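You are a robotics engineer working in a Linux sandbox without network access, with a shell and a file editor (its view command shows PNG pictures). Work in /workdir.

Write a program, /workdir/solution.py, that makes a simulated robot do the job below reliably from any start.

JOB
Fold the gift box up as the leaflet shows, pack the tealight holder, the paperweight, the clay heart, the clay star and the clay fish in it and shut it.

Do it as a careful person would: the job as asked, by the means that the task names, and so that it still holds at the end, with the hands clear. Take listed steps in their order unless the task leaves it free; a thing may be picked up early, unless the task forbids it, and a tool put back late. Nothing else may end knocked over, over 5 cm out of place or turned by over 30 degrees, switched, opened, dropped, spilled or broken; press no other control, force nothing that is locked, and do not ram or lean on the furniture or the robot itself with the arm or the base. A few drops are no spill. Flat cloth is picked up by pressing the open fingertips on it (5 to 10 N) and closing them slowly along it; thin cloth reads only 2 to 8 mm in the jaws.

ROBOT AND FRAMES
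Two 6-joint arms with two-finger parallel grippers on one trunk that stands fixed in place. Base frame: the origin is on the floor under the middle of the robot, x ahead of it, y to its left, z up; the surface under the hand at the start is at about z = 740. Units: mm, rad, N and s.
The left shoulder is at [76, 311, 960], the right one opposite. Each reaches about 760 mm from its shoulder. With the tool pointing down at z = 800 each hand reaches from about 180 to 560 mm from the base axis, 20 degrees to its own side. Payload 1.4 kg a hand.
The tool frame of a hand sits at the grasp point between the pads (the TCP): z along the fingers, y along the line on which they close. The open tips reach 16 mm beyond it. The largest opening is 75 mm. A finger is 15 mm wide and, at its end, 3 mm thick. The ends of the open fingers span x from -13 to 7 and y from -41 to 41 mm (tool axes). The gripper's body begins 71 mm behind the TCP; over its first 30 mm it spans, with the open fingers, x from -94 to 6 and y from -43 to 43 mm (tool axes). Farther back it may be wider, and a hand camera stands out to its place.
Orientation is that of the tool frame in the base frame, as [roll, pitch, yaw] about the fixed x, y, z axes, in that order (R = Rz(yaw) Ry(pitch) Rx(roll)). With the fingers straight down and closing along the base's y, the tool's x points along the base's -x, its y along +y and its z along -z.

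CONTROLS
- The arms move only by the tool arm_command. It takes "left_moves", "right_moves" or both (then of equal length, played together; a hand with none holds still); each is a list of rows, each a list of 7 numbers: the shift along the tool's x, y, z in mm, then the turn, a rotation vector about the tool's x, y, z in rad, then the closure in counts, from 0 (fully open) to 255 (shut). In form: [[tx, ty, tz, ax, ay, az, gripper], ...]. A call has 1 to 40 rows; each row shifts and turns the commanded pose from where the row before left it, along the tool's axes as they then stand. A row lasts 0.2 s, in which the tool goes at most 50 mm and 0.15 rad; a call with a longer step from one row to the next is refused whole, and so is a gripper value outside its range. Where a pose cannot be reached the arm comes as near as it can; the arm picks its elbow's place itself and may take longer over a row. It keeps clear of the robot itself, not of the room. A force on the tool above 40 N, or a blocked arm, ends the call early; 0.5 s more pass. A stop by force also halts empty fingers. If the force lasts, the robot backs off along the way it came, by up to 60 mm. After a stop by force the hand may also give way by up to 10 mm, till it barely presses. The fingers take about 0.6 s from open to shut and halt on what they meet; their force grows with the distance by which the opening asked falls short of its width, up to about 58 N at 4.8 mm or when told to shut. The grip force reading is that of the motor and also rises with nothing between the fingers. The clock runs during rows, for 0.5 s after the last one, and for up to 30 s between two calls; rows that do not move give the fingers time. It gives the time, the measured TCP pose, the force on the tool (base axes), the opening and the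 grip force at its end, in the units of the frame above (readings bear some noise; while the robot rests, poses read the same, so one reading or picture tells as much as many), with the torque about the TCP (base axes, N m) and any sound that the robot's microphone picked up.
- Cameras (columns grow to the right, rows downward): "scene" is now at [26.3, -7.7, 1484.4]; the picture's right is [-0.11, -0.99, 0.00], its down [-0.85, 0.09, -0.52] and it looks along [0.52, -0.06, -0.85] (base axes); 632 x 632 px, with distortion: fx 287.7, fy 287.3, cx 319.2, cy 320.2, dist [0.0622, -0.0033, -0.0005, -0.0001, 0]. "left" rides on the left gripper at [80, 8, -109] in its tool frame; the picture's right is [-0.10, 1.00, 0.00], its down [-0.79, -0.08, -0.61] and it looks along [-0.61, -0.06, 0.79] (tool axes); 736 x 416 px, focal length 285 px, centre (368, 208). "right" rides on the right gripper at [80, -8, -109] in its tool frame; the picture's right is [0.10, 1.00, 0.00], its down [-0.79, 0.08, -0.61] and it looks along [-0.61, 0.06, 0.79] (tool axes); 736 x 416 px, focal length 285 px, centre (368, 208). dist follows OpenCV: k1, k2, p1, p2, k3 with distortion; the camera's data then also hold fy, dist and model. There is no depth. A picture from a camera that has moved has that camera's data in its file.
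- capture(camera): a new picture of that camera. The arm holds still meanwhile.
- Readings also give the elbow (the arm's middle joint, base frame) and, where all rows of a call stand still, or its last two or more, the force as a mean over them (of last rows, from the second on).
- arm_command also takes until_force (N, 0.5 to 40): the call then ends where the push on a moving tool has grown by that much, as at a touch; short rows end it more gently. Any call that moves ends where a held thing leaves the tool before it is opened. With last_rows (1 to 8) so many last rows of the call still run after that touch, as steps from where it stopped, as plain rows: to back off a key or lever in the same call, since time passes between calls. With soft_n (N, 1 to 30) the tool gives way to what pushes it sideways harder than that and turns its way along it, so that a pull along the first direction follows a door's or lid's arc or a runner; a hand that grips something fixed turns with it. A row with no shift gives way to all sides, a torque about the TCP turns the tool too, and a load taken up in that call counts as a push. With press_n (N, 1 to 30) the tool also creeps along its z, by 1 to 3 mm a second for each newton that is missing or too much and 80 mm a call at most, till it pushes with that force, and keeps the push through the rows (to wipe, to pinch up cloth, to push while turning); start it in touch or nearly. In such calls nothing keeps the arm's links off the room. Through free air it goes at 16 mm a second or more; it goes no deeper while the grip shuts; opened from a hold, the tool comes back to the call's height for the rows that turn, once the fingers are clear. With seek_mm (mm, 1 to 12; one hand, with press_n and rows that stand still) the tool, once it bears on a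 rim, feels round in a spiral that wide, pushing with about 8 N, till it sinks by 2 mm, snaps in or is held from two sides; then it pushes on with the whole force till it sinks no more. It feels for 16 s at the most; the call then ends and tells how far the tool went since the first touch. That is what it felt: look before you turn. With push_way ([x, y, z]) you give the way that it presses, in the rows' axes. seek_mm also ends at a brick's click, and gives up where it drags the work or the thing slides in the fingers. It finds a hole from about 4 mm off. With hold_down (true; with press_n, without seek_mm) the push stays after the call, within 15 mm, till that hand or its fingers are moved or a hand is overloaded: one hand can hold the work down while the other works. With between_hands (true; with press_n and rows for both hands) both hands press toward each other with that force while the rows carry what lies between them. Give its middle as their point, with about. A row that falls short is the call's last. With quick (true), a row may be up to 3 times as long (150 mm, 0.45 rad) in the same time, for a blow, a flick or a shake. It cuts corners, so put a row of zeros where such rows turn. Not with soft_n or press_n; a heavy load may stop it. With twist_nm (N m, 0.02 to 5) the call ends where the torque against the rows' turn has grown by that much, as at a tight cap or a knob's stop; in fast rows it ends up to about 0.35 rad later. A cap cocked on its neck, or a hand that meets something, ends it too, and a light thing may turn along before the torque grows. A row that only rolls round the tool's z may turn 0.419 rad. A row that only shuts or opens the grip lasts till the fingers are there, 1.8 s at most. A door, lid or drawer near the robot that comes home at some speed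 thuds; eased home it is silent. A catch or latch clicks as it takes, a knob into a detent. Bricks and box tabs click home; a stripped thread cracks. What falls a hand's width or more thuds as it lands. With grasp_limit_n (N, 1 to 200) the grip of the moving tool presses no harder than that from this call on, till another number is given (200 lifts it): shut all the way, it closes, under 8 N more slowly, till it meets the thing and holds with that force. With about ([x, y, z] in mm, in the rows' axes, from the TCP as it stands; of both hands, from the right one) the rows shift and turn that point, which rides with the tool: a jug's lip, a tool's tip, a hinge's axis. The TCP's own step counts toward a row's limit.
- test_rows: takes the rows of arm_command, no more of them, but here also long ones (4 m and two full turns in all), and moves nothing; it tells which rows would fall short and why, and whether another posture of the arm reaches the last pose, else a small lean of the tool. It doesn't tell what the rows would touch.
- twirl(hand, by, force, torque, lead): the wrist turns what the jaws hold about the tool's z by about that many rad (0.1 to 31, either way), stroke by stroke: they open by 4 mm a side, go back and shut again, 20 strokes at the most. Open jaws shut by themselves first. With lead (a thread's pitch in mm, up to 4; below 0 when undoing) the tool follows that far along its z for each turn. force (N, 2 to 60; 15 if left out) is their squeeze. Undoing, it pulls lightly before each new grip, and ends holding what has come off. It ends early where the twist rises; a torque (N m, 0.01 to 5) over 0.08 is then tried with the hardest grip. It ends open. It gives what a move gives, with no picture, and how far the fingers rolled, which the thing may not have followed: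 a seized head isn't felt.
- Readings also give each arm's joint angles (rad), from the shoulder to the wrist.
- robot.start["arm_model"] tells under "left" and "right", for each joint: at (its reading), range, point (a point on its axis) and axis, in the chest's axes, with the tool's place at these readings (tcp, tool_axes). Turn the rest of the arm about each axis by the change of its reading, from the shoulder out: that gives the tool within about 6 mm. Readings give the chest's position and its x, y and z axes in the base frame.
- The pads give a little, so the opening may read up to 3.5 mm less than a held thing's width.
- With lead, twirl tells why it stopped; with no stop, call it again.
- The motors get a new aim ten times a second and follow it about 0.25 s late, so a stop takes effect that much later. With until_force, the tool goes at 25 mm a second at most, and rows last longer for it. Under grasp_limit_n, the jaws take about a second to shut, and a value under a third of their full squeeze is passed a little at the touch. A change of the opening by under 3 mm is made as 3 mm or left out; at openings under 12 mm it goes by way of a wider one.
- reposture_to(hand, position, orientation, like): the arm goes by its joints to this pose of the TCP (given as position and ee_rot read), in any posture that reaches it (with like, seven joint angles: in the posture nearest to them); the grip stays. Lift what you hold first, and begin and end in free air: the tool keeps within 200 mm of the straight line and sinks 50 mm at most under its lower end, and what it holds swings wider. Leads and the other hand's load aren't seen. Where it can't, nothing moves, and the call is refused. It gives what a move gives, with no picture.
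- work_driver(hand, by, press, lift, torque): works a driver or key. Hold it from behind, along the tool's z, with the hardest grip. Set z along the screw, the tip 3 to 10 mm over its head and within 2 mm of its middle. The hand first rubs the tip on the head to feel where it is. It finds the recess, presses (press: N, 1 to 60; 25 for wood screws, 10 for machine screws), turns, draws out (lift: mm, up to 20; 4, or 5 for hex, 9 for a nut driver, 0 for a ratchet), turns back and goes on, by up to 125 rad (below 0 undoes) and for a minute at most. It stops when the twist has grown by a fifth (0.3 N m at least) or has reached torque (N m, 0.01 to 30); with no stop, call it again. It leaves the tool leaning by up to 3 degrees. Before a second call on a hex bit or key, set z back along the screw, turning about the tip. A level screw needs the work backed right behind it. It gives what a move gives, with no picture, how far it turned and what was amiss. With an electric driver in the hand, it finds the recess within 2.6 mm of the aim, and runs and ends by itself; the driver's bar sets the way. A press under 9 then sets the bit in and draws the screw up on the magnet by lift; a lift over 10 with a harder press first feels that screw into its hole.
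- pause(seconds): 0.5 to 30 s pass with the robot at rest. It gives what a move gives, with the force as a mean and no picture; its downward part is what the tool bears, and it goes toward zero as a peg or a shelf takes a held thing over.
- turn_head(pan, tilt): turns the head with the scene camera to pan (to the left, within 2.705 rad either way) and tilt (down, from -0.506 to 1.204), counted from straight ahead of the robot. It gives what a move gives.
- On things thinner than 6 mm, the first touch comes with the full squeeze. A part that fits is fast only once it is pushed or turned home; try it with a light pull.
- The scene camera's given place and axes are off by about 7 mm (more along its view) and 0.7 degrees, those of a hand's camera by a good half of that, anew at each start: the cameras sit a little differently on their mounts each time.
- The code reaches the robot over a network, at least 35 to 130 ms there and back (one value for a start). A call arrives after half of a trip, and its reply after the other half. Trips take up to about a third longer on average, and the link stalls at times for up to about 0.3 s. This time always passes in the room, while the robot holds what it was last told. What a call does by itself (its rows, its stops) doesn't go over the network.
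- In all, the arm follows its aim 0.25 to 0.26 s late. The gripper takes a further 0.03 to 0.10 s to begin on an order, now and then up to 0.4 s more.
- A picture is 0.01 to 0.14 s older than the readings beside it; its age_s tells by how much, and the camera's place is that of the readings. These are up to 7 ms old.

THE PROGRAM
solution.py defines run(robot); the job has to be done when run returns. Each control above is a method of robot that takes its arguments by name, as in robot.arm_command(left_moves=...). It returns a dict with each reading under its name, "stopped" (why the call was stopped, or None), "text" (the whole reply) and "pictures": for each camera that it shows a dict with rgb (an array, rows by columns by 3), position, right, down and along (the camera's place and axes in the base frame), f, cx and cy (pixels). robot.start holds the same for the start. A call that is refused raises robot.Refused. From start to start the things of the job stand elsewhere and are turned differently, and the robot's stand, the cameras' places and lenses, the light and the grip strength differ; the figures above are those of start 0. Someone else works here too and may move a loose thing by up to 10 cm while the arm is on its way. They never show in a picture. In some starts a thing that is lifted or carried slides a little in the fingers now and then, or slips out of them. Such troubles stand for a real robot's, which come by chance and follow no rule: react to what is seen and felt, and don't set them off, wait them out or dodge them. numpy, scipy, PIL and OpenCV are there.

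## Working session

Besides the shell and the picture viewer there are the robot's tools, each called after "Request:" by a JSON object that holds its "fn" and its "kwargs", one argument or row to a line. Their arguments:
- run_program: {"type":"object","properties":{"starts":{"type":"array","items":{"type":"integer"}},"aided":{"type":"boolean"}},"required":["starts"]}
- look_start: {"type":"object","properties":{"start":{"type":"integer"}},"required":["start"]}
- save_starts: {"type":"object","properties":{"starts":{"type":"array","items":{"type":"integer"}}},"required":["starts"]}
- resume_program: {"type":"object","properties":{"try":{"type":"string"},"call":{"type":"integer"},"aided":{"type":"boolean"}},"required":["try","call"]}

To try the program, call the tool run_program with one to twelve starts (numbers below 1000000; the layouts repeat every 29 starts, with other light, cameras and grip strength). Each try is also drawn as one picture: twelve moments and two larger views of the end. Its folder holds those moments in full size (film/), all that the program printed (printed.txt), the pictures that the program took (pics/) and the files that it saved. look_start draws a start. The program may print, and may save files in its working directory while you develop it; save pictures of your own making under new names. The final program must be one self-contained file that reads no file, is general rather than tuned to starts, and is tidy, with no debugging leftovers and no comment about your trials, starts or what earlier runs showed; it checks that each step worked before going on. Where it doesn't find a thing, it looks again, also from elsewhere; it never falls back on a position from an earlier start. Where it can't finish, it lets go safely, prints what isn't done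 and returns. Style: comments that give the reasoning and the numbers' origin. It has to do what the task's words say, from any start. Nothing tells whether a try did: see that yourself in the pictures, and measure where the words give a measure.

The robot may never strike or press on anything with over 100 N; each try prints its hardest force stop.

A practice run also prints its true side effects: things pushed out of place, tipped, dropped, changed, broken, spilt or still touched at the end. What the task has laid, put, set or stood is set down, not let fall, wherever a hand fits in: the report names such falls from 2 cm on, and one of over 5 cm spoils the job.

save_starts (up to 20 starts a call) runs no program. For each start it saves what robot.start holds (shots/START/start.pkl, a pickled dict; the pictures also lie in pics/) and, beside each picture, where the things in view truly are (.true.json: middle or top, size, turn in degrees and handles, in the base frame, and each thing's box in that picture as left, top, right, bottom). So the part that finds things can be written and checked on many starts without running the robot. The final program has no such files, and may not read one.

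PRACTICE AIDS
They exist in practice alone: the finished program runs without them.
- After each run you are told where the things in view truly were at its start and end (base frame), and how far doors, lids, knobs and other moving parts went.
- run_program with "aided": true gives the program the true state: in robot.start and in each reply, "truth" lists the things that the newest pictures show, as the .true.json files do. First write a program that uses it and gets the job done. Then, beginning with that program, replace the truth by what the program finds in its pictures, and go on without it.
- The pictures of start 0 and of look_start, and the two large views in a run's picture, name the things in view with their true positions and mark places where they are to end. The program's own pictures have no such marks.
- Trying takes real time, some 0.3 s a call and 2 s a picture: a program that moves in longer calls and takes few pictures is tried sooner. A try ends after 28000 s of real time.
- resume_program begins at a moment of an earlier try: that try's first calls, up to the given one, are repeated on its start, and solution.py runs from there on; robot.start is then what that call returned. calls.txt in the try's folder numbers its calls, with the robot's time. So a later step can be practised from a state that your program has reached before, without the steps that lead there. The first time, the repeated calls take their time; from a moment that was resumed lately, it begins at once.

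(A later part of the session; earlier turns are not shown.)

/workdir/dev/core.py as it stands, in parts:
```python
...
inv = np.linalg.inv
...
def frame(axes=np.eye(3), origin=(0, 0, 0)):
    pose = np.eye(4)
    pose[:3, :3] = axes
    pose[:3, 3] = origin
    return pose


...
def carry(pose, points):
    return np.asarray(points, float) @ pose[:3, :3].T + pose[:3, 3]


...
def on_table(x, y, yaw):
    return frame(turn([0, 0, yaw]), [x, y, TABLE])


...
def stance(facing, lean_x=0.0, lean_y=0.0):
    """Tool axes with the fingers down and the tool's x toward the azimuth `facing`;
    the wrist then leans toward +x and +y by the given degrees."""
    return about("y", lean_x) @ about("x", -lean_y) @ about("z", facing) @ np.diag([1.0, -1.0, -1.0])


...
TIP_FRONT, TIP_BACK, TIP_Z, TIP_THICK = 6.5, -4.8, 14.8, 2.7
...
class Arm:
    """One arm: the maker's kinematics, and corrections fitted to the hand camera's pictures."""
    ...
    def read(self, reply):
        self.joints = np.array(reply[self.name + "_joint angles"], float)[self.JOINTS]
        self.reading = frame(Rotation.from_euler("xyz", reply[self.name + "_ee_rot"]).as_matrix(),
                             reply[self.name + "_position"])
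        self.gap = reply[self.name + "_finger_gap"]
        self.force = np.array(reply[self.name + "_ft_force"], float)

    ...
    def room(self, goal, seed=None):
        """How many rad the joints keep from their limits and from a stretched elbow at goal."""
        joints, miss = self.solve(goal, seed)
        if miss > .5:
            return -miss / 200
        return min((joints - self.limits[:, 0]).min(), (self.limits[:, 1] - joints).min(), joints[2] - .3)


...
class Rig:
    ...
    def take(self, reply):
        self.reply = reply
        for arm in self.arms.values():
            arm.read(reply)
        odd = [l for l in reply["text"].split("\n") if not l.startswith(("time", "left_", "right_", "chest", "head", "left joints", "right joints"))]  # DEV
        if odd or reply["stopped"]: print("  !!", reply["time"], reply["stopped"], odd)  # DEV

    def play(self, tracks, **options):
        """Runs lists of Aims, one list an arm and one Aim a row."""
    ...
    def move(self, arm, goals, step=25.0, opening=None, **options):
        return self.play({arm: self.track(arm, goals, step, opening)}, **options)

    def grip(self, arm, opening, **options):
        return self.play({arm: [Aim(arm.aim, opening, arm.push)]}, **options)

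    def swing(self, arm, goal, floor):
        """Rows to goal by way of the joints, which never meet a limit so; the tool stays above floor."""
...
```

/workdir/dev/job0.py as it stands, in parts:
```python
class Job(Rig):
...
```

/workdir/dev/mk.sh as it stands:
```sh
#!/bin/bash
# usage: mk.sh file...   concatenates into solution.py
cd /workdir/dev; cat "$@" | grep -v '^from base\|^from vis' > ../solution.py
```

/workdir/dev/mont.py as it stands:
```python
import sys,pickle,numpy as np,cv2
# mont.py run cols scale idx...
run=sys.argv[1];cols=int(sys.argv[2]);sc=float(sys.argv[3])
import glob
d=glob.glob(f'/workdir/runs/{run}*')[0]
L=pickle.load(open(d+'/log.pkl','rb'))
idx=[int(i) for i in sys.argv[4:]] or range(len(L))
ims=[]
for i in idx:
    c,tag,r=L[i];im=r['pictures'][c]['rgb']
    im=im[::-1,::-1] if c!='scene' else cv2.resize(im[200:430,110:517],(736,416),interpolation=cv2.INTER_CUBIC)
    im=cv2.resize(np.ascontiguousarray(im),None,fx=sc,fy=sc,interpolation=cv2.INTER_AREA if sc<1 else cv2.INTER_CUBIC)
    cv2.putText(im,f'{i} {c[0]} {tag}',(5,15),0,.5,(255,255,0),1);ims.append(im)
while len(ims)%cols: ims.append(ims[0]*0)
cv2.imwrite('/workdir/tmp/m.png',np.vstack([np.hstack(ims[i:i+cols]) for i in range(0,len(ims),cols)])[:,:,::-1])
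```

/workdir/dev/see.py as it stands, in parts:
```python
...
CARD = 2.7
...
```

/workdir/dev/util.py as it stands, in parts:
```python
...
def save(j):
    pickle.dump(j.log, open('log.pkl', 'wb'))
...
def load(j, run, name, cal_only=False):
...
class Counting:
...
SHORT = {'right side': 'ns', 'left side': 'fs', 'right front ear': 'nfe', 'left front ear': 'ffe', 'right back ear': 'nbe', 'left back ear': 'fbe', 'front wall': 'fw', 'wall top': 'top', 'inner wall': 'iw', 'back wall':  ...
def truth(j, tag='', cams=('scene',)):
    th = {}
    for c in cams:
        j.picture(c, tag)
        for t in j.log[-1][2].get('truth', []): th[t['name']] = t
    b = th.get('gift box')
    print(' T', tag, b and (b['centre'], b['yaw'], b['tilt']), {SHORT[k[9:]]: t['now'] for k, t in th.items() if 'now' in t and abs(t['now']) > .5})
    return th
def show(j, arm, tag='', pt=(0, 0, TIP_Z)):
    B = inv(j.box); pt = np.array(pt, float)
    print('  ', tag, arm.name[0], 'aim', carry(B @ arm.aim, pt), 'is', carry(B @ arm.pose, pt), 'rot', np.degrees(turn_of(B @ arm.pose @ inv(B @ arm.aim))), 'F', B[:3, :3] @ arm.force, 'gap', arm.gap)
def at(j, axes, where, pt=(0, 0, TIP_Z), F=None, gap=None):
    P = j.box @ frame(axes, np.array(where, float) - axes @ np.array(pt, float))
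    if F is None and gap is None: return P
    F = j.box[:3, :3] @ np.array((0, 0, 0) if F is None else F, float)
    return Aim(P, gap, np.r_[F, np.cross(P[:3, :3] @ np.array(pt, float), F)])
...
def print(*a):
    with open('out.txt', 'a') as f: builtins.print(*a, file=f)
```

View /workdir/start0/pics/000_scene.png

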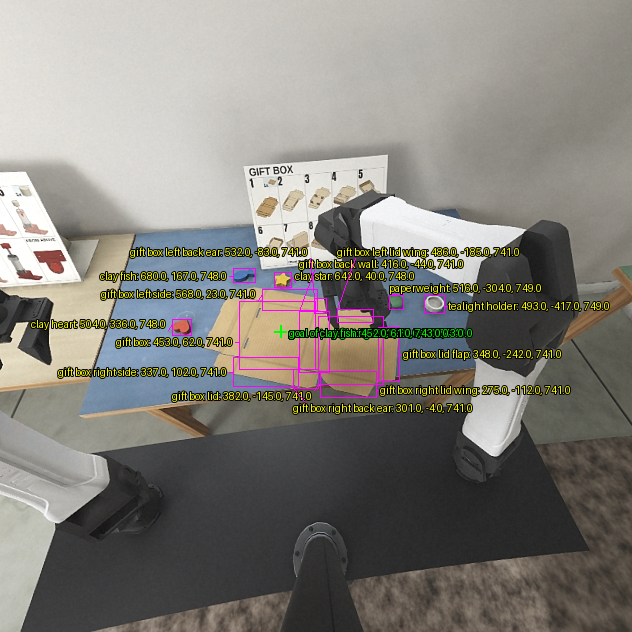

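```bash
cd /workdir; cat dev/e6.py; ls runs; dev/o; ls runs/010*; python3 -c "
import json;d=json.load(open('shots/18/pics/000_scene.true.json')) if __import__('os').path.exists('shots/18/pics/000_scene.true.json') else None
print(json.dumps(d)[:5000])"; ls shots/18 shots/18/pics; nproc; free -g
```

```text
def run(robot):
    j=Job(Counting(robot));L,R=j.left,j.right;load(j,'007','cal')
    D=[]
    def rec(a): D.append((a.name,a.aim_joints.copy(),a.joints.copy(),a.force.copy(),np.array(j.reply[a.name+'_wrist_torque']),*a.chain(a.joints)))
    hp=(TIP_FRONT,0,TIP_Z)
    for H,xy in ((stance(180,0,0),(-20,260)),(stance(120,-10,25),(0,280))):
        j.move(L,j.swing(L,at(j,H,(*xy,60),hp),800),40,opening=0)
        j.move(L,at(j,H,(*xy,5),hp),15);rec(L)
        for d in ((0,0,-15),(0,0,-40),(25,0,-40),(-25,0,-40),(0,25,-40),(0,-25,-40),(0,0,-60),(0,0,-20),(0,0,20)):
            j.move(L,at(j,H,np.r_[xy,0]+d,hp),15);rec(L);show(j,L,'',hp)
    j.move(L,at(j,H,(*xy,3),hp),15)
    r=robot.arm_command(left_moves=[[0,0,0,0,0,0,255]]*10,press_n=15,hold_down=True);j.take(r);show(j,L,'press',hp)
    j.take(robot.arm_command(left_moves=[[0,0,-20,0,0,0,255]]));show(j,L,'back20',hp)
    j.take(robot.arm_command(left_moves=[[0,0,-20,0,0,0,255]]));show(j,L,'back40',hp)
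    j.take(robot.arm_command(left_moves=[[0,0,10,0,0,0,255]]*8,until_force=4));show(j,L,'until',hp)
    j.take(robot.arm_command(left_moves=[[0,0,-20,0,0,0,255]]));show(j,L,'back20',hp)
    pickle.dump(D,open('D.pkl','wb'))
002_start1
004_start13
005_start18
006_start18
006_start28
007_start18
008_start18
009_start18
010_start18
10:56
   hold r aim [ 40. -10.  -0.] is [ 34.5 -13.1  -5.3] rot [-1.2  1.2 -0. ] F [-2.2 -1.2 25.1] gap 0.0
 T  ([412.0, 99.0, 741.0], -178.0, 0) {}
try -8 5
    l aim [-155.   10.    6.] is [-154.1    8.7    7.2] rot [-0.3 -0.2  0.2] F [-0.9 -0.2  0.1] gap 75.0
    l aim [-151.   10.    0.] is [-151.9   11.     0.2] rot [-0.   0.1  0.1] F [-2.7  3.6  2.6] gap 75.0
    l aim [-147.   10.    0.] is [-145.1   11.2    1. ] rot [-0.1 -0.5  0.3] F [-0.6 -0.1 -0.8] gap 75.0
    l aim [-147.   10.    0.] is [-143.3   12.6    0.8] rot [ 0.1 -0.8  0.3] F [-7.8  1.2  2.3] gap 75.0
    l aim [-147.   10.    3.] is [-143.2   12.3    1.4] rot [ 0.1 -0.8  0.3] F [-3.6  0.6 -2.4] gap 75.0
 T -147,3 ([412.0, 99.0, 741.0], -178.0, 0) {}
    l aim [-147.   10.    6.] is [-143.    12.1    4.1] rot [ 0.1 -0.9  0.3] F [-4.1  0.3 -1.9] gap 75.0
 T -147,6 ([412.0, 99.0, 741.0], -178.0, 0) {'ns': 3.3}
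    l aim [-147.   10.   10.] is [-142.3   12.4    7.9] rot [ 0.2 -1.   0.3] F [-1.9  0.1 -3.2] gap 75.0
 T -147,10 ([412.0, 99.0, 741.0], -178.0, 0) {}
    l aim [-147.   10.   14.] is [-110.2   -2.    23.6] rot [-2.4 -7.5  0.9] F [ 2.5 -1.7 -3.1] gap 75.0
 T -147,14 ([412.0, 99.0, 741.0], -178.0, 0) {}
    l aim [-145.   10.   20.] is [-109.6    0.7   27.8] rot [-2.2 -7.4  0.9] F [-0.3  0.1 -1.3] gap 75.0
 T -145,20 ([412.0, 99.0, 741.0], -178.0, 0) {}
    l aim [-140.   10.   26.] is [-123.     6.3   28.6] rot [-0.6 -3.9  0.3] F [-0.2  0.7  0.1] gap 75.0
 T -140,26 ([412.0, 99.0, 741.0], -178.0, 0) {}
try -8 8
    l aim [-155.   10.    6.] is [-153.     8.7    6.8] rot [-0.3 -0.2  0. ] F [-1.  -1.1  1.5] gap 75.0
    l aim [-151.   10.    0.] is [-152.1   10.6    0.5] rot [0.  0.1 0.1] F [-2.4  2.3  0.7] gap 75.0
    l aim [-147.   10.    0.] is [-144.8    9.9    1.6] rot [ 0.  -0.4  0.1] F [-4.5  2.4  0.2] gap 75.0
    l aim [-147.   10.    0.] is [-141.7   11.9    1.8] rot [ 0.6 -1.2  0. ] F [-8.6  1.  -1.4] gap 75.0
    l aim [-147.   10.    3.] is [-141.9   11.8    1.6] rot [ 0.6 -1.2  0.1] F [-6.9  1.4  0.4] gap 75.0
 T -147,3 ([412.0, 99.0, 741.0], -178.0, 0) {}
    l aim [-147.   10.    6.] is [-141.9   11.8    1.6] rot [ 0.6 -1.2  0.1] F [-7.2  1.   1.1] gap 75.0
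 T -147,6 ([412.0, 99.0, 741.0], -178.0, 0) {}
  !! 127.6 None ['left hand out of reach, approached as far as the arm can: row 1 (row 1: the arm would meet the other arm; short by 4.0 mm and 0.0 rad)']
    l aim [-141.9   11.8    1.6] is [-141.9   11.8    1.6] rot [ 0.  0. -0.] F [-7.6  1.2  0.5] gap 75.0
 T -147,10 ([412.0, 99.0, 741.0], -178.0, 0) {}
  !! 128.4 None ['left hand out of reach, approached as far as the arm can: row 1 (row 1: the arm would meet the other arm; short by 20.0 mm and 0.07 rad)']
    l aim [-141.8   11.9    1.6] is [-141.8   11.9    1.6] rot [ 0.  0. -0.] F [-7.5  1.8  0.3] gap 75.0
 T -147,14 ([412.0, 99.0, 741.0], -178.0, 0) {}
  !! 129.3 None ['left hand out of reach, approached as far as the arm can: row 1 (row 1: the arm would meet the other arm; short by 23.0 mm and 0.07 rad)']
    l aim [-141.8   11.9    1.6] is [-141.8   11.9    1.6] rot [ 0.  0. -0.] F [-6.5  1.5  1.5] gap 75.0
 T -145,20 ([412.0, 99.0, 741.0], -178.0, 0) {}
  !! 130.2 None ['left hand out of reach, approached as far as the arm can: row 1 (row 1: the arm would meet the other arm; short by 17.0 mm and 0.035 rad)']
    l aim [-141.8   11.9    1.6] is [-141.8   11.9    1.6] rot [ 0.  0. -0.] F [-7.4  0.3 -0.1] gap 75.0
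 T -140,26 ([412.0, 99.0, 741.0], -178.0, 0) {}
try -18 8
    l aim [-155.   10.    6.] is [-103.5  -12.    20.6] rot [ -3.8 -10.9   1.1] F [-1.7  1.7  1.8] gap 75.0
    l aim [-151.   10.   -0.] is [-98.3 -12.3  15.1] rot [ -3.8 -11.1   1.1] F [-0.2  0.6  4. ] gap 75.0
    l aim [-147.   10.   -0.] is [-81.8 -15.1  23.1] rot [ -4.5 -13.4   1.5] F [-1.5  2.2 -1.1] gap 75.0
  !! 135.4 None ['left hand out of reach, approached as far as the arm can: row 1 (row 1: the arm would meet the other arm; short by 6.0 mm and 0.017 rad)']
    l aim [-69.4 -19.2  30. ] is [-69.4 -19.2  30. ] rot [ 0.  0. -0.] F [-2.6  2.5  1.3] gap 75.0
    l aim [-147.   10.    3.] is [-93.9  -8.4  27.7] rot [ -3.3 -11.8   2.5] F [-0.2  0.6  1.3] gap 75.0
 T -147,3 ([412.0, 99.0, 741.0], -178.0, 0) {}
    l aim [-147.   10.    6.] is [-94.8  -7.8  30.4] rot [ -3.3 -11.7   2.6] F [ 1.  -0.4 -0.8] gap 75.0
 T -147,6 ([412.0, 99.0, 741.0], -178.0, 0) {}
    l aim [-147.   10.   10.] is [-95.5  -6.4  33. ] rot [ -2.9 -11.4   2.6] F [ 0.   0.  -2.6] gap 75.0
 T -147,10 ([412.0, 99.0, 741.0], -178.0, 0) {}
    l aim [-147.   10.   14.] is [-96.1  -6.   36.6] rot [ -2.9 -11.4   2.6] F [-0.5  0.7 -2.4] gap 75.0
 T -147,14 ([412.0, 99.0, 741.0], -178.0, 0) {}
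    l aim [-145.   10.   20.] is [-93.9  -6.1  42.2] rot [ -2.9 -11.3   2.6] F [-2.7  1.1 -1.1] gap 75.0
 T -145,20 ([412.0, 99.0, 741.0], -178.0, 0) {}
    l aim [-140.   10.   26.] is [-113.7    1.    36. ] rot [-1.5 -5.9  1.2] F [ 0.4 -1.4 -0.3] gap 75.0
 T -140,26 ([412.0, 99.0, 741.0], -178.0, 0) {}
calls.txt
film
film.png
log.pkl
out.txt
pics
printed.txt
solution.py
{"time_s": 0.0, "things": [{"name": "gift box", "centre": [412.0, 99.0, 741.0], "size": [193.0, 173.0, 3.0], "yaw": -178.0, "tilt": 0, "foot_top_z": [740.0, 743.0], "box": [260, 258, 319, 316]}, {"name": "tealight holder", "centre": [312.0, -414.0, 749.0], "size": [55.0, 55.0, 19.0], "yaw": 127.0, "tilt": 0, "foot_top_z": [740.0, 759.0], "box": [456, 312, 478, 332]}, {"name": "gift box inside", "top": [412.0, 97.0, 743.0], "size": [166.0, 136.0], "yaw": -178.0}, {"name": "paperweight", "centre": [535.0, -299.0, 749.0], "size": [49.0, 49.0, 18.0], "yaw": -63.0, "tilt": 0, "foot_top_z": [740.0, 758.0], "box": [411, 248, 426, 263]}, {"name": "clay heart", "centre": [388.0, 496.0, 748.0], "size": [51.0, 43.0, 16.0], "yaw": 177.0, "tilt": 0, "foot_top_z": [740.0, 756.0], "box": [146, 277, 166, 295]}, {"name": "clay star", "centre": [292.0, 346.0, 748.0], "size": [52.0, 50.0, 16.0], "yaw": -171.0, "tilt": 0, "foot_top_z": [740.0, 756.0], "box": [190, 309, 211, 328]}, {"name": "clay fish", "centre": [554.0, 331.0, 748.0], "size": [67.0, 33.0, 16.0], "yaw": 111.0, "tilt": 0, "foot_top_z": [740.0, 756.0], "box": [209, 236, 232, 251]}, {"name": "gift box right lid wing", "centre": [307.0, -127.0, 741.0], "handles": [[292.0, -140.0, 741.0]], "moves": "turns", "axis": [-0.03, 1.0, 0.0], "pivot": [327.0, -123.0, 741.0], "now": 0.0, "shut_open": [90.0, 0.0], "box": [338, 314, 389, 329]}, {"name": "gift box right back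 ear", "centre": [294.0, -17.0, 741.0], "handles": [[299.0, -39.0, 741.0]], "moves": "turns", "axis": [-1.0, -0.03, 0.0], "pivot": [292.0, 12.0, 741.0], "now": 0.0, "shut_open": [90.0, 0.0], "box": [318, 316, 337, 332]}, {"name": "gift box lid", "centre": [419.0, -121.0, 741.0], "moves": "turns", "axis": [-1.0, -0.03, 0.0], "pivot": [416.0, -39.0, 741.0], "now": 0.0, "shut_open": [90.0, 0.0], "box": [335, 260, 392, 315]}, {"name": "gift box back wall", "centre": [416.0, -14.0, 741.0], "moves": "turns", "axis": [-1.0, -0.03, 0.0], "pivot": [415.0, 12.0, 741.0], "now": -0.0, "shut_open": [90.0, 0.0], "box": [318, 259, 337, 316]}, {"name": "gift box lid flap", "centre": [422.0, -223.0, 741.0], "handles": [[423.0, -237.0, 741.0]], "moves": "turns", "axis": [-1.0, -0.03, 0.0], "pivot": [421.0, -202.0, 741.0], "now": 0.0, "shut_open": [90.0, 0.0], "box": [389, 267, 406, 313]}, {"name": "gift box right side", "centre": [290.0, 95.0, 741.0], "moves": "turns", "axis": [-0.03, 1.0, 0.0], "pivot": [316.0, 96.0, 741.0], "now": 0.0, "shut_open": [90.0, 0.0], "box": [259, 315, 318, 332]}, {"name": "gift box left lid wing", "centre": [531.0, -120.0, 741.0], "handles": [[546.0, -132.0, 741.0]], "moves": "turns", "axis": [0.03, -1.0, 0.0], "pivot": [511.0, -118.0, 741.0], "now": 0.0, "shut_open": [90.0, 0.0], "box": [338, 250, 371, 262]}, {"name": "gift box left back ear", "centre": [538.0, -9.0, 741.0], "handles": [[528.0, -32.0, 741.0]], "moves": "turns", "axis": [-1.0, -0.03, 0.0], "pivot": [537.0, 19.0, 741.0], "now": 0.0, "shut_open": [90.0, 0.0], "box": [318, 247, 337, 259]}, {"name": "gift box left side", "centre": [534.0, 102.0, 741.0], "moves": "turns", "axis": [0.03, -1.0, 0.0], "pivot": [509.0, 102.0, 741.0], "now": 0.0, "shut_open": [90.0, 0.0], "box": [266, 245, 318, 259]}]}
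shots/18:
pics
start.pkl

shots/18/pics:
000_left.json
000_left.png
000_left.true.json
000_right.json
000_right.png
000_right.true.json
000_scene.json
000_scene.png
000_scene.true.json
2
               total        used        free      shared  buff/cache   available
Mem:               3           0           3           0           0           3
Swap:              0           0           0
```

```bash
cd /workdir; cat > tmp/reach.py <<'E'
import sys;sys.path.insert(0,'/workdir')
exec(open('/workdir/dev/core.py').read())
import pickle
np.set_printoptions(precision=2,suppress=True,linewidth=200)
s=pickle.load(open('/workdir/shots/18/start.pkl','rb'))
L=Arm(s,'left');R=Arm(s,'right')
print(L.limits.T, L.points, L.axes)
box=on_table(412,99,np.radians(2))
for arm in (L,R):
  for X in (-90,90):
    for facing in (90,270):
      for ly in (0,15*arm.side):
        print(arm.name,X,facing,ly,np.array([arm.room(box@frame(stance(facing,lx,ly),[X,0,15])) for lx in range(-60,61,15)]))
E
python3 tmp/reach.py
```

```text
[[-2.58 -1.54  0.03 -1.54  0.03 -2.06]
 [ 3.02  2.06  3.05  1.54  3.11  2.06]] [[  60.   300.   919.2]
 [  74.2  314.1  960.1]
 [  89.3  329.1 1223.2]
 [ 268.   507.  1217.6]
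 [ 296.   534.9 1143.6]
 [ 267.7  507.2 1108.3]] [[ 0.    0.   -1.  ]
 [-0.71  0.71  0.  ]
 [-0.71  0.71  0.  ]
 [-0.71  0.71  0.  ]
 [ 0.71  0.71 -0.  ]
 [ 0.01 -0.01  1.  ]]
left -90 90 0 [ 0.58  0.64  0.76  0.92  0.97  0.67  0.34 -0.07 -0.95]
left -90 90 15 [ 0.25  0.4   0.53  0.7   0.92  0.89  0.54  0.15 -0.9 ]
left -90 270 0 [-0.17 -0.23 -0.22 -0.17 -0.1  -0.01  0.08  0.1  -0.48]
left -90 270 15 [-0.56 -0.01 -0.04 -0.03  0.01  0.07  0.14  0.22 -0.11]
left 90 90 0 [ 0.77  1.01  1.05  0.96  0.48 -0.12 -0.33 -0.63 -0.88]
left 90 90 15 [ 0.5   0.9   0.96  0.97  0.73  0.07 -0.28 -0.5  -0.82]
left 90 270 0 [ 0.21  0.13  0.09  0.09  0.12  0.11 -0.37 -0.63 -0.85]
left 90 270 15 [ 0.29  0.23  0.19  0.18  0.19  0.22 -0.22 -0.53 -0.82]
right -90 90 0 [-0.43 -0.51 -0.51 -0.47 -0.41 -0.32 -0.21 -0.55 -0.84]
right -90 90 -15 [-0.14 -0.28 -0.36 -0.38 -0.36 -0.31 -0.23 -0.11 -0.42]
right -90 270 0 [ 0.56  0.81  1.    0.75  0.45 -0.05 -0.3  -0.41 -0.7 ]
right -90 270 -15 [ 0.74  0.96  1.21  1.18  0.9   0.57 -0.03 -0.33 -0.49]
right 90 90 0 [-0.01 -0.14 -0.19 -0.19 -0.26 -0.34 -0.47 -0.69 -0.96]
right 90 90 -15 [ 0.11 -0.01 -0.08 -0.12 -0.11 -0.29 -0.36 -0.56 -0.78]
right 90 270 0 [ 0.76  0.59 -0.04 -0.23 -0.46 -0.56 -0.66 -0.79 -0.95]
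right 90 270 -15 [ 0.91  0.96  0.74 -0.01 -0.25 -0.5  -0.57 -0.69 -0.84]
```

```bash
cd /workdir; cat > dev/e7.py <<'E'
def tr(j,tag=''):
    th={t['name']:t for t in j.reply.get('truth',[])};b=th.get('gift box')
    print(' t',tag,j.reply['time'],b and (b['centre'], b['yaw'], b['tilt']), {SHORT[k[9:]]: t['now'] for k, t in th.items() if 'now' in t and abs(t['now']) > .3})
def run(robot):
    j=Job(Counting(robot));L,R=j.left,j.right;load(j,'007','cal')
    y=0;g=66;d=-88
    def P(lean,z=CARD,F=None,gap=g,w=g,x=d):
        return at(j,stance(90,lean,0),(x,y,z),(0,w/2,TIP_Z),F=F,gap=gap)
    print(stance(90))
    j.move(L,j.swing(L,P(-4,50,x=d+3).pose,790),40,opening=g)
    j.move(L,[P(-4,8,x=d+3)],10);show(j,L,'hover',(0,g/2,TIP_Z));truth(j,'hover',('left','scene'))
    j.move(L,[P(-4,x=d+3),P(-4,F=(0,0,-15),x=d+3)],10);show(j,L,'anchor',(0,g/2,TIP_Z));show(j,L,'outer',(0,-g/2,TIP_Z));tr(j)
    j.play({L:[P(-3,F=(0,0,-15),gap=0,w=60)]*6},grasp_limit_n=8);show(j,L,'anchor',(0,L.gap/2,TIP_Z));show(j,L,'outer',(0,-L.gap/2,TIP_Z));truth(j,'sq',('left',))
    for a in (-1,2,6,12,20,30):
        j.move(L,P(a,F=(0,0,-15),gap=0,w=60),5);show(j,L,'anchor',(0,L.gap/2,TIP_Z));show(j,L,'outer',(0,-L.gap/2,TIP_Z));tr(j,a);truth(j,str(a),('left',))
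    j.grip(L,75);truth(j,'open',('left',))
    j.move(L,[P(30,gap=75),P(20,60,gap=75)],15);truth(j,'rel',('left','scene'))
    j.take(robot.pause(seconds=10));tr(j)
    truth(j,'',('left','scene'))
    save(j)
E
dev/mk.sh core.py see.py job0.py util.py e7.py
```

```text
(no output)
```

Request:
{"fn": "resume_program", "kwargs": {
  "try": "runs/007_start18",
  "call": 47,
  "aided": true
}}

```text
start 18: the program ran to its end; ended at 130 s after 27 calls; force stops 0; side effects: none; picture: runs/011_start18/film.png
truly, at the start (base frame, mm): gift box middle [412.0, 99.0, 741.0], turned -178.0 degrees; tealight holder middle [312.0, -414.0, 749.0], turned 127.0 degrees; gift box inside top [412.0, 97.0, 743.0], turned -178.0 degrees; paperweight middle [535.0, -299.0, 749.0], turned -63.0 degrees; clay heart middle [388.0, 496.0, 748.0], turned 177.0 degrees; clay star middle [292.0, 346.0, 748.0], turned -171.0 degrees; clay fish middle [554.0, 331.0, 748.0], turned 111.0 degrees; gift box right lid wing middle [307.0, -127.0, 741.0], turned to 0.0 degrees (shut 90.0, open 0.0); gift box right back ear middle [294.0, -17.0, 741.0], turned to 0.0 degrees (shut 90.0, open 0.0); gift box lid middle [419.0, -121.0, 741.0], turned to 0.0 degrees (shut 90.0, open 0.0); gift box back wall middle [416.0, -14.0, 741.0], turned to -0.0 degrees (shut 90.0, open 0.0); gift box lid flap middle [422.0, -223.0, 741.0], turned to 0.0 degrees (shut 90.0, open 0.0); gift box right side middle [290.0, 95.0, 741.0], turned to 0.0 degrees (shut 90.0, open 0.0); gift box left lid wing middle [531.0, -120.0, 741.0], turned to 0.0 degrees (shut 90.0, open 0.0); gift box left back ear middle [538.0, -9.0, 741.0], turned to 0.0 degrees (shut 90.0, open 0.0); gift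 box left side middle [534.0, 102.0, 741.0], turned to 0.0 degrees (shut 90.0, open 0.0)
truly, at the end (base frame, mm): gift box middle [399.0, 100.0, 741.0], turned -177.0 degrees; tealight holder middle [312.0, -414.0, 749.0], turned 127.0 degrees; gift box inside top [399.0, 99.0, 743.0], turned -177.0 degrees; paperweight middle [535.0, -299.0, 749.0], turned -63.0 degrees; clay star middle [292.0, 346.0, 748.0], turned -171.0 degrees; gift box right side middle [277.0, 94.0, 742.0], turned to 0.1 degrees (shut 90.0, open 0.0); gift box right front ear middle [272.0, 207.0, 742.0], turned to 0.0 degrees (shut 90.0, open 0.0); gift box right back ear middle [283.0, -17.0, 742.0], turned to 0.1 degrees (shut 90.0, open 0.0); gift box front wall middle [394.0, 212.0, 742.0], turned to 0.0 degrees (shut 90.0, open 0.0); gift box back wall middle [405.0, -12.0, 742.0], turned to 0.0 degrees (shut 90.0, open 0.0); gift box wall top middle [392.0, 241.0, 742.0], turned to -0.0 degrees (shut 90.0, open 0.0); gift box inner wall middle [391.0, 270.0, 742.0], turned to -0.0 degrees (shut 90.0, open 0.0); gift box left side middle [521.0, 106.0, 742.0], turned to 0.0 degrees (shut 90.0, open 0.0); gift box right lid wing middle [299.0, -128.0, 742.0], turned to 0.0 degrees (shut 90.0, open 0.0); gift box lid middle [410.0, -119.0, 742.0], turned to -0.0 degrees (shut 90.0, open 0.0); gift box left front ear middle [516.0, 219.0, 742.0], turned to -0.0 degrees (shut 90.0, open 0.0)
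truly, parts that move: gift box right lid wing turns from 90 (shut) to 0 (open) degrees: 0 at the start, 0 to 0 on the way, 0 at the end; gift box right back ear turns from 90 (shut) to 0 (open) degrees: 0 at the start, 0 to 0.1 on the way, 0.1 at the end; gift box lid turns from 90 (shut) to 0 (open) degrees: 0 at the start, -0.1 to 0 on the way, -0 at the end; gift box back wall turns from 90 (shut) to 0 (open) degrees: -0 at the start, -0 to 0.1 on the way, 0 at the end; gift box lid flap turns from 90 (shut) to 0 (open) degrees: 0 at the start, 0 to 0 on the way, 0 at the end; gift box right side turns from 90 (shut) to 0 (open) degrees: 0 at the start, 0 to 9.5 on the way, 0.1 at the end; gift box left lid wing turns from 90 (shut) to 0 (open) degrees: 0 at the start, 0 to 0 on the way, 0 at the end; gift box left back ear turns from 90 (shut) to 0 (open) degrees: 0 at the start, 0 to 0 on the way, 0 at the end
```

```bash
cd /workdir; dev/o
```

```text
11:00
[[ 0.  1.  0.]
 [ 1. -0.  0.]
 [ 0.  0. -1.]]
   hover l aim [-85.  -0.   8.] is [-82.9  -1.1   9.7] rot [-0.3 -0.2  0.1] F [-1.1 -0.2  1.7] gap 66.0
 T hover ([412.0, 99.0, 741.0], -178.0, 0) {}
   anchor l aim [-85.   -0.    2.7] is [-87.1  -2.6   1.2] rot [-1.   1.4 -0. ] F [ 3.2 -3.2 16.2] gap 65.5
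   outer l aim [-150.8    0.    -1.9] is [-153.1   -2.6   -1.8] rot [-1.   1.4 -0. ] F [ 3.2 -3.2 16.2] gap 65.5
 t  105.3 ([412.0, 99.0, 741.0], -178.0, 0) {}
   anchor l aim [-88.8  -0.    2.7] is [-92.8  -1.4   0.5] rot [-0.7  1.2  0.1] F [ 0.2 -0.4 13.9] gap 58.3
   outer l aim [-147.1   -0.    -0.4] is [-151.1   -1.5   -1.3] rot [-0.7  1.2  0.1] F [ 0.2 -0.4 13.9] gap 58.3
 T sq ([411.0, 99.0, 741.0], -178.0, 0) {}
   anchor l aim [-88.8  -0.    2.7] is [-92.   -0.8   0.6] rot [-0.4  0.7  0.2] F [ 1.2 -2.2 13.4] gap 58.3
   outer l aim [-147.1   -0.     1.7] is [-150.3   -1.     0.3] rot [-0.4  0.7  0.2] F [ 1.2 -2.2 13.4] gap 58.3
 t -1 108.0 ([411.0, 99.0, 741.0], -178.0, 0) {'ns': 2.0}
 T -1 ([411.0, 99.0, 741.0], -178.0, 0) {'ns': 2.0}
   anchor l aim [-89.   -0.    2.7] is [-91.8  -0.4   0.7] rot [-0.2  0.5  0.1] F [-1.3  0.1 13.3] gap 58.0
   outer l aim [-147.     0.     4.8] is [-149.8   -0.5    3.2] rot [-0.2  0.5  0.1] F [-1.3  0.1 13.3] gap 58.0
 t 2 109.1 ([411.0, 99.0, 741.0], -178.0, 0) {'ns': 5.3}
 T 2 ([411.0, 99.0, 741.0], -178.0, 0) {'ns': 5.3}
   anchor l aim [-89.   -0.    2.8] is [-91.1  -0.2   0.8] rot [-0.2  0.   0.2] F [-1.3 -0.5 12.8] gap 58.0
   outer l aim [-146.7   -0.     8.9] is [-148.8   -0.3    6.9] rot [-0.2  0.   0.2] F [-1.3 -0.5 12.8] gap 58.0
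 t 6 110.2 ([411.0, 99.0, 741.0], -178.0, 0) {'ns': 9.5}
 T 6 ([411.0, 99.0, 741.0], -178.0, 0) {'ns': 9.5}
   anchor l aim [-95.7  -0.    4.3] is [-94.3  -1.7   1.4] rot [-0.1 -0.2 -0.5] F [ 2.  -1.6  9.2] gap 44.2
   outer l aim [-139.     0.    13.5] is [-137.5   -1.3   10.4] rot [-0.1 -0.2 -0.5] F [ 2.  -1.6  9.2] gap 44.2
 t 12 112.1 ([408.0, 99.0, 741.0], -178.0, 0) {}
 T 12 ([408.0, 99.0, 742.0], -178.0, 0) {}
   anchor l aim [-107.2   -0.     9.7] is [-99.6  -2.    1.6] rot [-0.7 -1.5 -0.6] F [-1.6  1.2 10.4] gap 19.2
   outer l aim [-125.2   -0.    16.2] is [-117.8   -1.7    7.7] rot [-0.7 -1.5 -0.6] F [-1.6  1.2 10.4] gap 19.2
 t 20 113.7 ([403.0, 99.0, 741.0], -177.0, 0) {}
 T 20 ([402.0, 99.0, 742.0], -177.0, 0) {}
   anchor l aim [-114.    -0.    17.7] is [-104.2   -2.4    1.7] rot [-1.4 -2.5 -1.2] F [-3.6  2.1  9.6] gap 0.0
   outer l aim [-114.    -0.    17.7] is [-104.2   -2.4    1.7] rot [-1.4 -2.5 -1.2] F [-3.6  2.1  9.6] gap 0.0
 t 30 115.2 ([398.0, 99.0, 741.0], -177.0, 0) {}
 T 30 ([398.0, 99.0, 741.0], -177.0, 0) {}
 T open ([398.0, 99.0, 741.0], -177.0, 0) {}
 T rel ([399.0, 100.0, 741.0], -177.0, 0) {}
 t  129.3 ([399.0, 100.0, 741.0], -177.0, 0) {}
 T  ([399.0, 100.0, 741.0], -177.0, 0) {}
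```

```bash
cd /workdir; python3 dev/mont.py 011 2 1 2 4 5 6; python3 - <<'E'
import pickle
L=pickle.load(open('/workdir/runs/011_start18/log.pkl','rb'))
for c,t,r in L: print(c,t,r['left_finger_gap'],r['left_finger_force'],r['left_wrist_torque'],r['left_ft_force'])
E
```

```text
Traceback (most recent call last):
  File "<stdin>", line 3, in <module>
KeyError: 'left_finger_gap'
```

View /workdir/tmp/m.png

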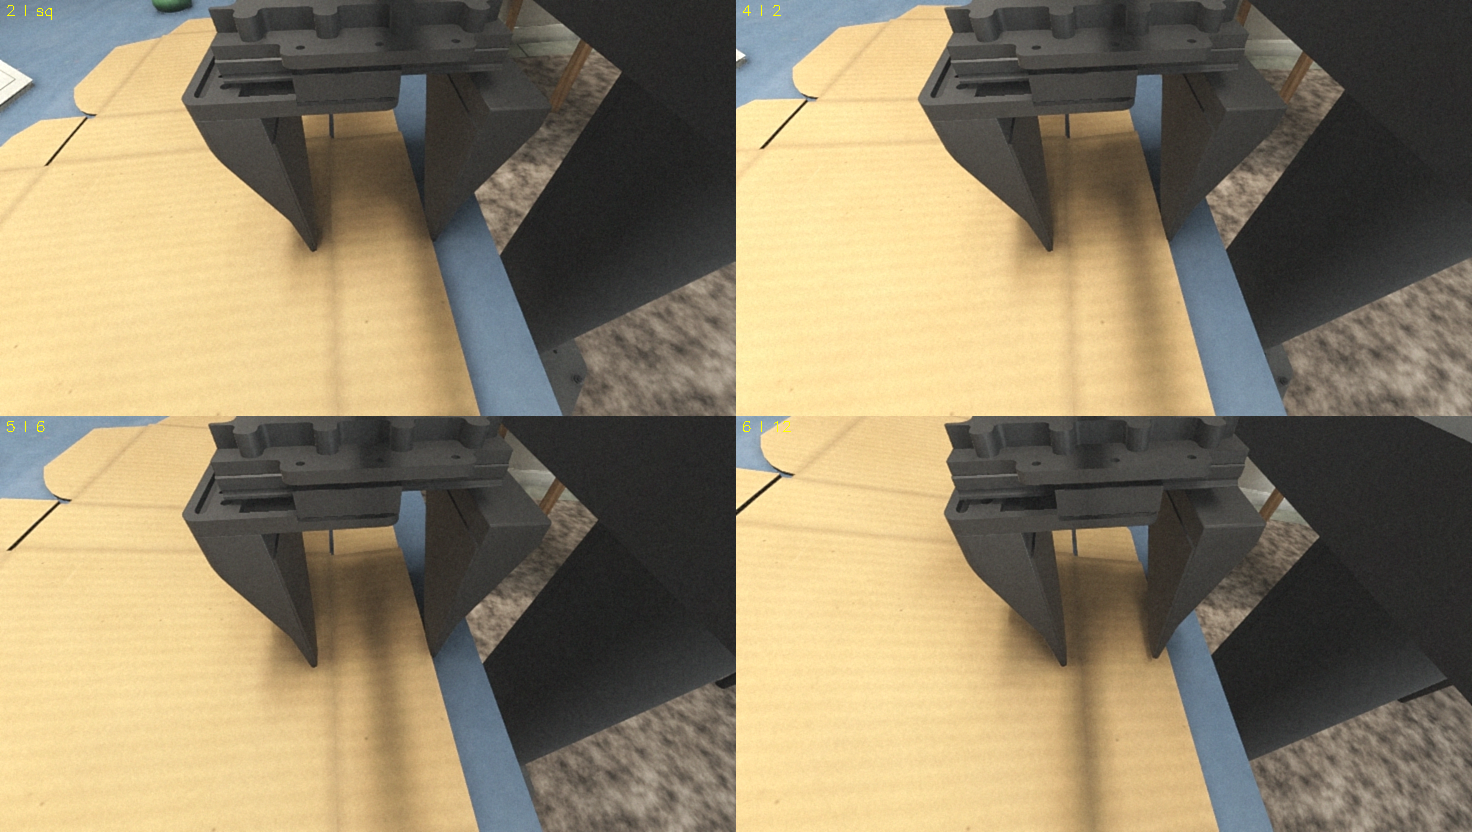

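```bash
cd /workdir; cat >> dev/util.py <<'E'
def th_of(j): return {t['name']:t for t in j.reply.get('truth',[])}
def ang(j): return {SHORT[k[9:]]: t['now'] for k, t in th_of(j).items() if 'now' in t}
def tr(j,tag=''):
    b=th_of(j).get('gift box')
    print(' t',tag,j.reply['time'],b and (b['centre'], b['yaw'], b['tilt']), {k:v for k,v in ang(j).items() if abs(v) > .3})
E
cat > dev/e7.py <<'E'
def run(robot):
    j=Job(Counting(robot));L,R=j.left,j.right;load(j,'007','cal')
    y=0;g=66;d=-88
    def P(lean,z=CARD,F=None,gap=g,w=g,x=d):
        return at(j,stance(90,lean,0),(x,y,z),(0,w/2,TIP_Z),F=F,gap=gap)
    j.move(L,j.swing(L,P(-4,50,x=d+3).pose,790),40,opening=g);truth(j,'hover',('left',))
    for sq,N in ((8,15),(14,22),(20,28)):
        print('squeeze',sq,N);F=(0,0,-N)
        j.move(L,[P(-4,8,x=d+3)],10)
        j.move(L,[P(-4,x=d+3),P(-4,F=F,x=d+3)],10)
        j.play({L:[P(-4,F=F,gap=0,w=60)]*6},grasp_limit_n=sq)
        for a in (-2,0,2,4,6,8,10,12,14,17,20,24,28,32,36):
            j.move(L,P(a,F=F,gap=0,w=60),5);print(a,L.gap,j.reply['left_finger_force'],ang(j).get('ns'),carry(inv(j.box)@L.pose,[(0,L.gap/2,TIP_Z),(0,-L.gap/2,TIP_Z)]).ravel(),L.force,j.reply['left_wrist_torque'])
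            if L.gap<55: break
        j.move(L,[P(a,gap=g),P(a,30,gap=g)],25);tr(j,'rel')
        j.take(robot.pause(seconds=5));tr(j)
        b=th_of(j)['gift box'];j.box[:2,3]=b['centre'][:2]
    save(j)
E
dev/mk.sh core.py see.py job0.py util.py e7.py
```

```text
(no output)
```

Request:
{"fn": "resume_program", "kwargs": {
  "try": "runs/007_start18",
  "call": 47,
  "aided": true
}}

```text
start 18: the program ran to its end; ended at 153 s after 31 calls; force stops 1, the hardest at 40 N; side effects: none; picture: runs/012_start18/film.png
truly, at the start (base frame, mm): gift box middle [412.0, 99.0, 741.0], turned -178.0 degrees; tealight holder middle [312.0, -414.0, 749.0], turned 127.0 degrees; gift box inside top [412.0, 97.0, 743.0], turned -178.0 degrees; paperweight middle [535.0, -299.0, 749.0], turned -63.0 degrees; clay heart middle [388.0, 496.0, 748.0], turned 177.0 degrees; clay star middle [292.0, 346.0, 748.0], turned -171.0 degrees; clay fish middle [554.0, 331.0, 748.0], turned 111.0 degrees; gift box right lid wing middle [307.0, -127.0, 741.0], turned to 0.0 degrees (shut 90.0, open 0.0); gift box right back ear middle [294.0, -17.0, 741.0], turned to 0.0 degrees (shut 90.0, open 0.0); gift box lid middle [419.0, -121.0, 741.0], turned to 0.0 degrees (shut 90.0, open 0.0); gift box back wall middle [416.0, -14.0, 741.0], turned to -0.0 degrees (shut 90.0, open 0.0); gift box lid flap middle [422.0, -223.0, 741.0], turned to 0.0 degrees (shut 90.0, open 0.0); gift box right side middle [290.0, 95.0, 741.0], turned to 0.0 degrees (shut 90.0, open 0.0); gift box left lid wing middle [531.0, -120.0, 741.0], turned to 0.0 degrees (shut 90.0, open 0.0); gift box left back ear middle [538.0, -9.0, 741.0], turned to 0.0 degrees (shut 90.0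, open 0.0); gift box left side middle [534.0, 102.0, 741.0], turned to 0.0 degrees (shut 90.0, open 0.0)
truly, at the end (base frame, mm): gift box middle [402.0, 99.0, 741.0], turned -178.0 degrees; tealight holder middle [312.0, -414.0, 749.0], turned 127.0 degrees; gift box inside top [402.0, 97.0, 743.0], turned -178.0 degrees; paperweight middle [535.0, -299.0, 749.0], turned -63.0 degrees; clay star middle [292.0, 346.0, 748.0], turned -171.0 degrees; gift box right side middle [280.0, 96.0, 743.0], turned to 3.5 degrees (shut 90.0, open 0.0); gift box right back ear middle [284.0, -16.0, 743.0], turned to 0.7 degrees (shut 90.0, open 0.0); gift box right front ear middle [277.0, 208.0, 743.0], turned to 0.4 degrees (shut 90.0, open 0.0); gift box back wall middle [405.0, -13.0, 742.0], turned to 0.1 degrees (shut 90.0, open 0.0); gift box front wall middle [399.0, 211.0, 742.0], turned to 0.2 degrees (shut 90.0, open 0.0); gift box wall top middle [398.0, 240.0, 742.0], turned to -0.0 degrees (shut 90.0, open 0.0); gift box inner wall middle [398.0, 268.0, 742.0], turned to -0.0 degrees (shut 90.0, open 0.0); gift box right lid wing middle [297.0, -127.0, 742.0], turned to 0.2 degrees (shut 90.0, open 0.0); gift box left side middle [524.0, 102.0, 742.0], turned to 0.0 degrees (shut 90.0, open 0.0); gift box lid middle [408.0, -120.0, 742.0], turned to -0.1 degrees (shut 90.0, open 0.0); gift box left back ear middle [527.0, -9.0, 742.0], turned to 0.2 degrees (shut 90.0, open 0.0)
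truly, parts that move: gift box right lid wing turns from 90 (shut) to 0 (open) degrees: 0 at the start, 0 to 0.2 on the way, 0.2 at the end; gift box right back ear turns from 90 (shut) to 0 (open) degrees: 0 at the start, 0 to 0.7 on the way, 0.7 at the end; gift box lid turns from 90 (shut) to 0 (open) degrees: 0 at the start, -0.1 to 0 on the way, -0.1 at the end; gift box back wall turns from 90 (shut) to 0 (open) degrees: -0 at the start, -0 to 0.1 on the way, 0.1 at the end; gift box lid flap turns from 90 (shut) to 0 (open) degrees: 0 at the start, 0 to 0 on the way, 0 at the end; gift box right side turns from 90 (shut) to 0 (open) degrees: 0 at the start, -0.2 to 17.2 on the way, 3.5 at the end; gift box left lid wing turns from 90 (shut) to 0 (open) degrees: 0 at the start, 0 to 0 on the way, 0 at the end; gift box left back ear turns from 90 (shut) to 0 (open) degrees: 0 at the start, 0 to 0.2 on the way, 0.2 at the end
```

```bash
cd /workdir; dev/o
```

```text
11:03
 T hover ([412.0, 99.0, 741.0], -178.0, 0) {}
squeeze 8 15
-2 57.9 5.8 1.0 [ -93.7   -0.3    0.4 -151.6   -0.6   -0.8] [-1.2  1.  14.4] [0.09, -0.37, 0.0]
0 57.8 5.6 3.0 [ -92.9   -0.     0.6 -150.7   -0.3    1.1] [-1.6 -0.6 13.5] [0.14, -0.45, 0.03]
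2 57.8 5.0 5.6 [ -92.6    0.4    0.6 -150.3    0.2    3.4] [-2.3 -0.7 12.2] [0.16, -0.45, 0.07]
4 44.5 0.0 0.6 [ -97.9   -0.9    1.  -142.3   -0.9    4.4] [ 2.  -0.9 12.3] [0.08, -0.22, -0.02]
 t rel 111.9 ([410.0, 99.0, 742.0], -178.0, 0) {'ns': 0.6}
 t  117.5 ([410.0, 99.0, 742.0], -178.0, 0) {'ns': 0.6}
squeeze 14 22
  !! 123.8 stopped in row 1 (left hand): the force on the tool passed its limit at 40 N (the readings are from after the stop); the commanded pose is now the measured one ['stops so far: 1, the hardest at 40 N', 'stopped in row 1 (left hand): the force on the tool passed its limit at 40 N (the readings are from after the stop); the commanded pose is now the measured one']
-2 31.6 0.0 0.0 [-108.8   -1.7    3.8 -140.4   -1.8    3.6] [ 0.  -1.4  0.6] [0.03, -0.03, 0.01]
  !! 125.0 None ['stops so far: 1, the hardest at 40 N']
 t rel 125.0 ([407.0, 100.0, 742.0], -178.0, 0) {'nbe': 0.7, 'nfe': 0.5}
  !! 130.6 None ['stops so far: 1, the hardest at 40 N']
 t  130.6 ([407.0, 100.0, 742.0], -178.0, 0) {'nbe': 0.7, 'nfe': 0.5}
squeeze 20 28
  !! 131.8 None ['stops so far: 1, the hardest at 40 N']
  !! 134.4 None ['stops so far: 1, the hardest at 40 N']
  !! 136.2 None ['stops so far: 1, the hardest at 40 N']
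  !! 137.0 None ['stops so far: 1, the hardest at 40 N']
-2 58.6 19.6 0.9 [ -98.5    2.    -3.6 -157.1    1.9   -4.3] [ 1.4 -0.8 26.6] [0.28, -0.76, 0.03]
  !! 137.8 None ['stops so far: 1, the hardest at 40 N']
0 58.5 18.5 3.6 [ -97.5    2.    -3.1 -156.     1.9   -1.5] [-1.6 -1.7 26.9] [0.39, -0.87, 0.09]
  !! 138.6 None ['stops so far: 1, the hardest at 40 N']
2 58.3 18.2 5.6 [ -97.     2.    -3.1 -155.2    1.9    0.1] [-1.  -1.8 27.9] [0.33, -0.84, 0.06]
  !! 139.4 None ['stops so far: 1, the hardest at 40 N']
4 58.3 17.9 7.8 [ -96.3    1.7   -2.8 -154.4    1.6    2.1] [-1.4 -1.2 26. ] [0.25, -0.79, 0.04]
  !! 140.2 None ['stops so far: 1, the hardest at 40 N']
6 58.2 17.3 10.3 [ -95.7    1.5   -2.6 -153.5    1.4    4.3] [-1.1 -0.8 27. ] [0.25, -0.8, 0.09]
  !! 140.9 None ['stops so far: 1, the hardest at 40 N']
8 58.0 16.4 12.3 [ -95.4    1.8   -2.6 -152.8    1.8    6. ] [ 0.3 -3.2 26.1] [0.41, -0.9, 0.06]
  !! 142.3 None ['stops so far: 1, the hardest at 40 N']
10 57.4 17.7 14.5 [ -95.1    1.6   -2.7 -151.6    1.5    7.6] [-0.3 -1.6 25.2] [0.27, -0.74, 0.03]
  !! 143.1 None ['stops so far: 1, the hardest at 40 N']
12 57.1 16.4 17.2 [ -94.4    1.4   -2.6 -150.1    1.3    9.7] [ 1.3 -3.6 27.4] [0.34, -0.89, 0.08]
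  !! 145.8 None ['stops so far: 1, the hardest at 40 N']
14 18.6 0.2 3.5 [-105.9   -0.5   -2.  -124.    -0.4    2.3] [ 6.1 -2.8 23.4] [0.26, -0.03, 0.07]
  !! 147.7 None ['stops so far: 1, the hardest at 40 N']
 t rel 147.7 ([402.0, 99.0, 741.0], -178.0, 0) {'ns': 3.5, 'nbe': 0.7, 'nfe': 0.4}
  !! 153.2 None ['stops so far: 1, the hardest at 40 N']
 t  153.2 ([402.0, 99.0, 741.0], -178.0, 0) {'ns': 3.5, 'nbe': 0.7, 'nfe': 0.4}
```

```bash
cd /workdir; sed -i 's/"left joints", "right joints"))\]/"left joints", "right joints", "stops so", "stopped in"))]/' dev/core.py
cat > dev/e7.py <<'E'
def run(robot):
    j=Job(Counting(robot));L,R=j.left,j.right;load(j,'007','cal')
    y=0;g=72;d=-83
    def P(lean,z=CARD,F=None,gap=g,w=g,x=d):
        return at(j,stance(90,lean,0),(x,y,z),(0,w/2,TIP_Z),F=F,gap=gap)
    j.move(L,j.swing(L,P(-4,50,x=d+3).pose,790),40,opening=g);truth(j,'hover',('left',))
    for sq,N,step in ((14,28,2),(14,28,3),(10,20,4)):
        print('squeeze',sq,N);F=(0,0,-N)
        j.move(L,[P(-4,8,x=d+3)],10)
        j.move(L,[P(-4,x=d+3),P(-4,F=(0,0,-8),x=d+3)],10)
        j.play({L:[P(-4,F=(0,0,-8),gap=0,w=66)]*6},grasp_limit_n=6);g0=L.gap
        j.move(L,P(-4,F=F,gap=0,w=g0),10)
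        j.play({L:[P(-4,F=F,gap=0,w=g0)]*3},grasp_limit_n=sq);print(g0,L.gap)
        for a in range(-2,42,step):
            j.move(L,P(a,F=F,gap=0,w=g0),5);print(a,L.gap,j.reply['left_finger_force'],ang(j).get('ns'),carry(inv(j.box)@L.pose,[(0,L.gap/2,TIP_Z),(0,-L.gap/2,TIP_Z)])[:,::2].ravel(),L.force,j.reply['left_wrist_torque'][1],th_of(j)['gift box']['centre'])
            if ang(j)['ns']<a-2: break
        j.move(L,[P(a,gap=g),P(a,30,gap=g)],25);tr(j,'rel')
        b=th_of(j)['gift box'];j.box[:2,3]=b['centre'][:2]
        if ang(j)['ns']>15: break
    j.take(robot.pause(seconds=20));tr(j)
    save(j)
E
dev/mk.sh core.py see.py job0.py util.py e7.py
```

```text
(no output)
```

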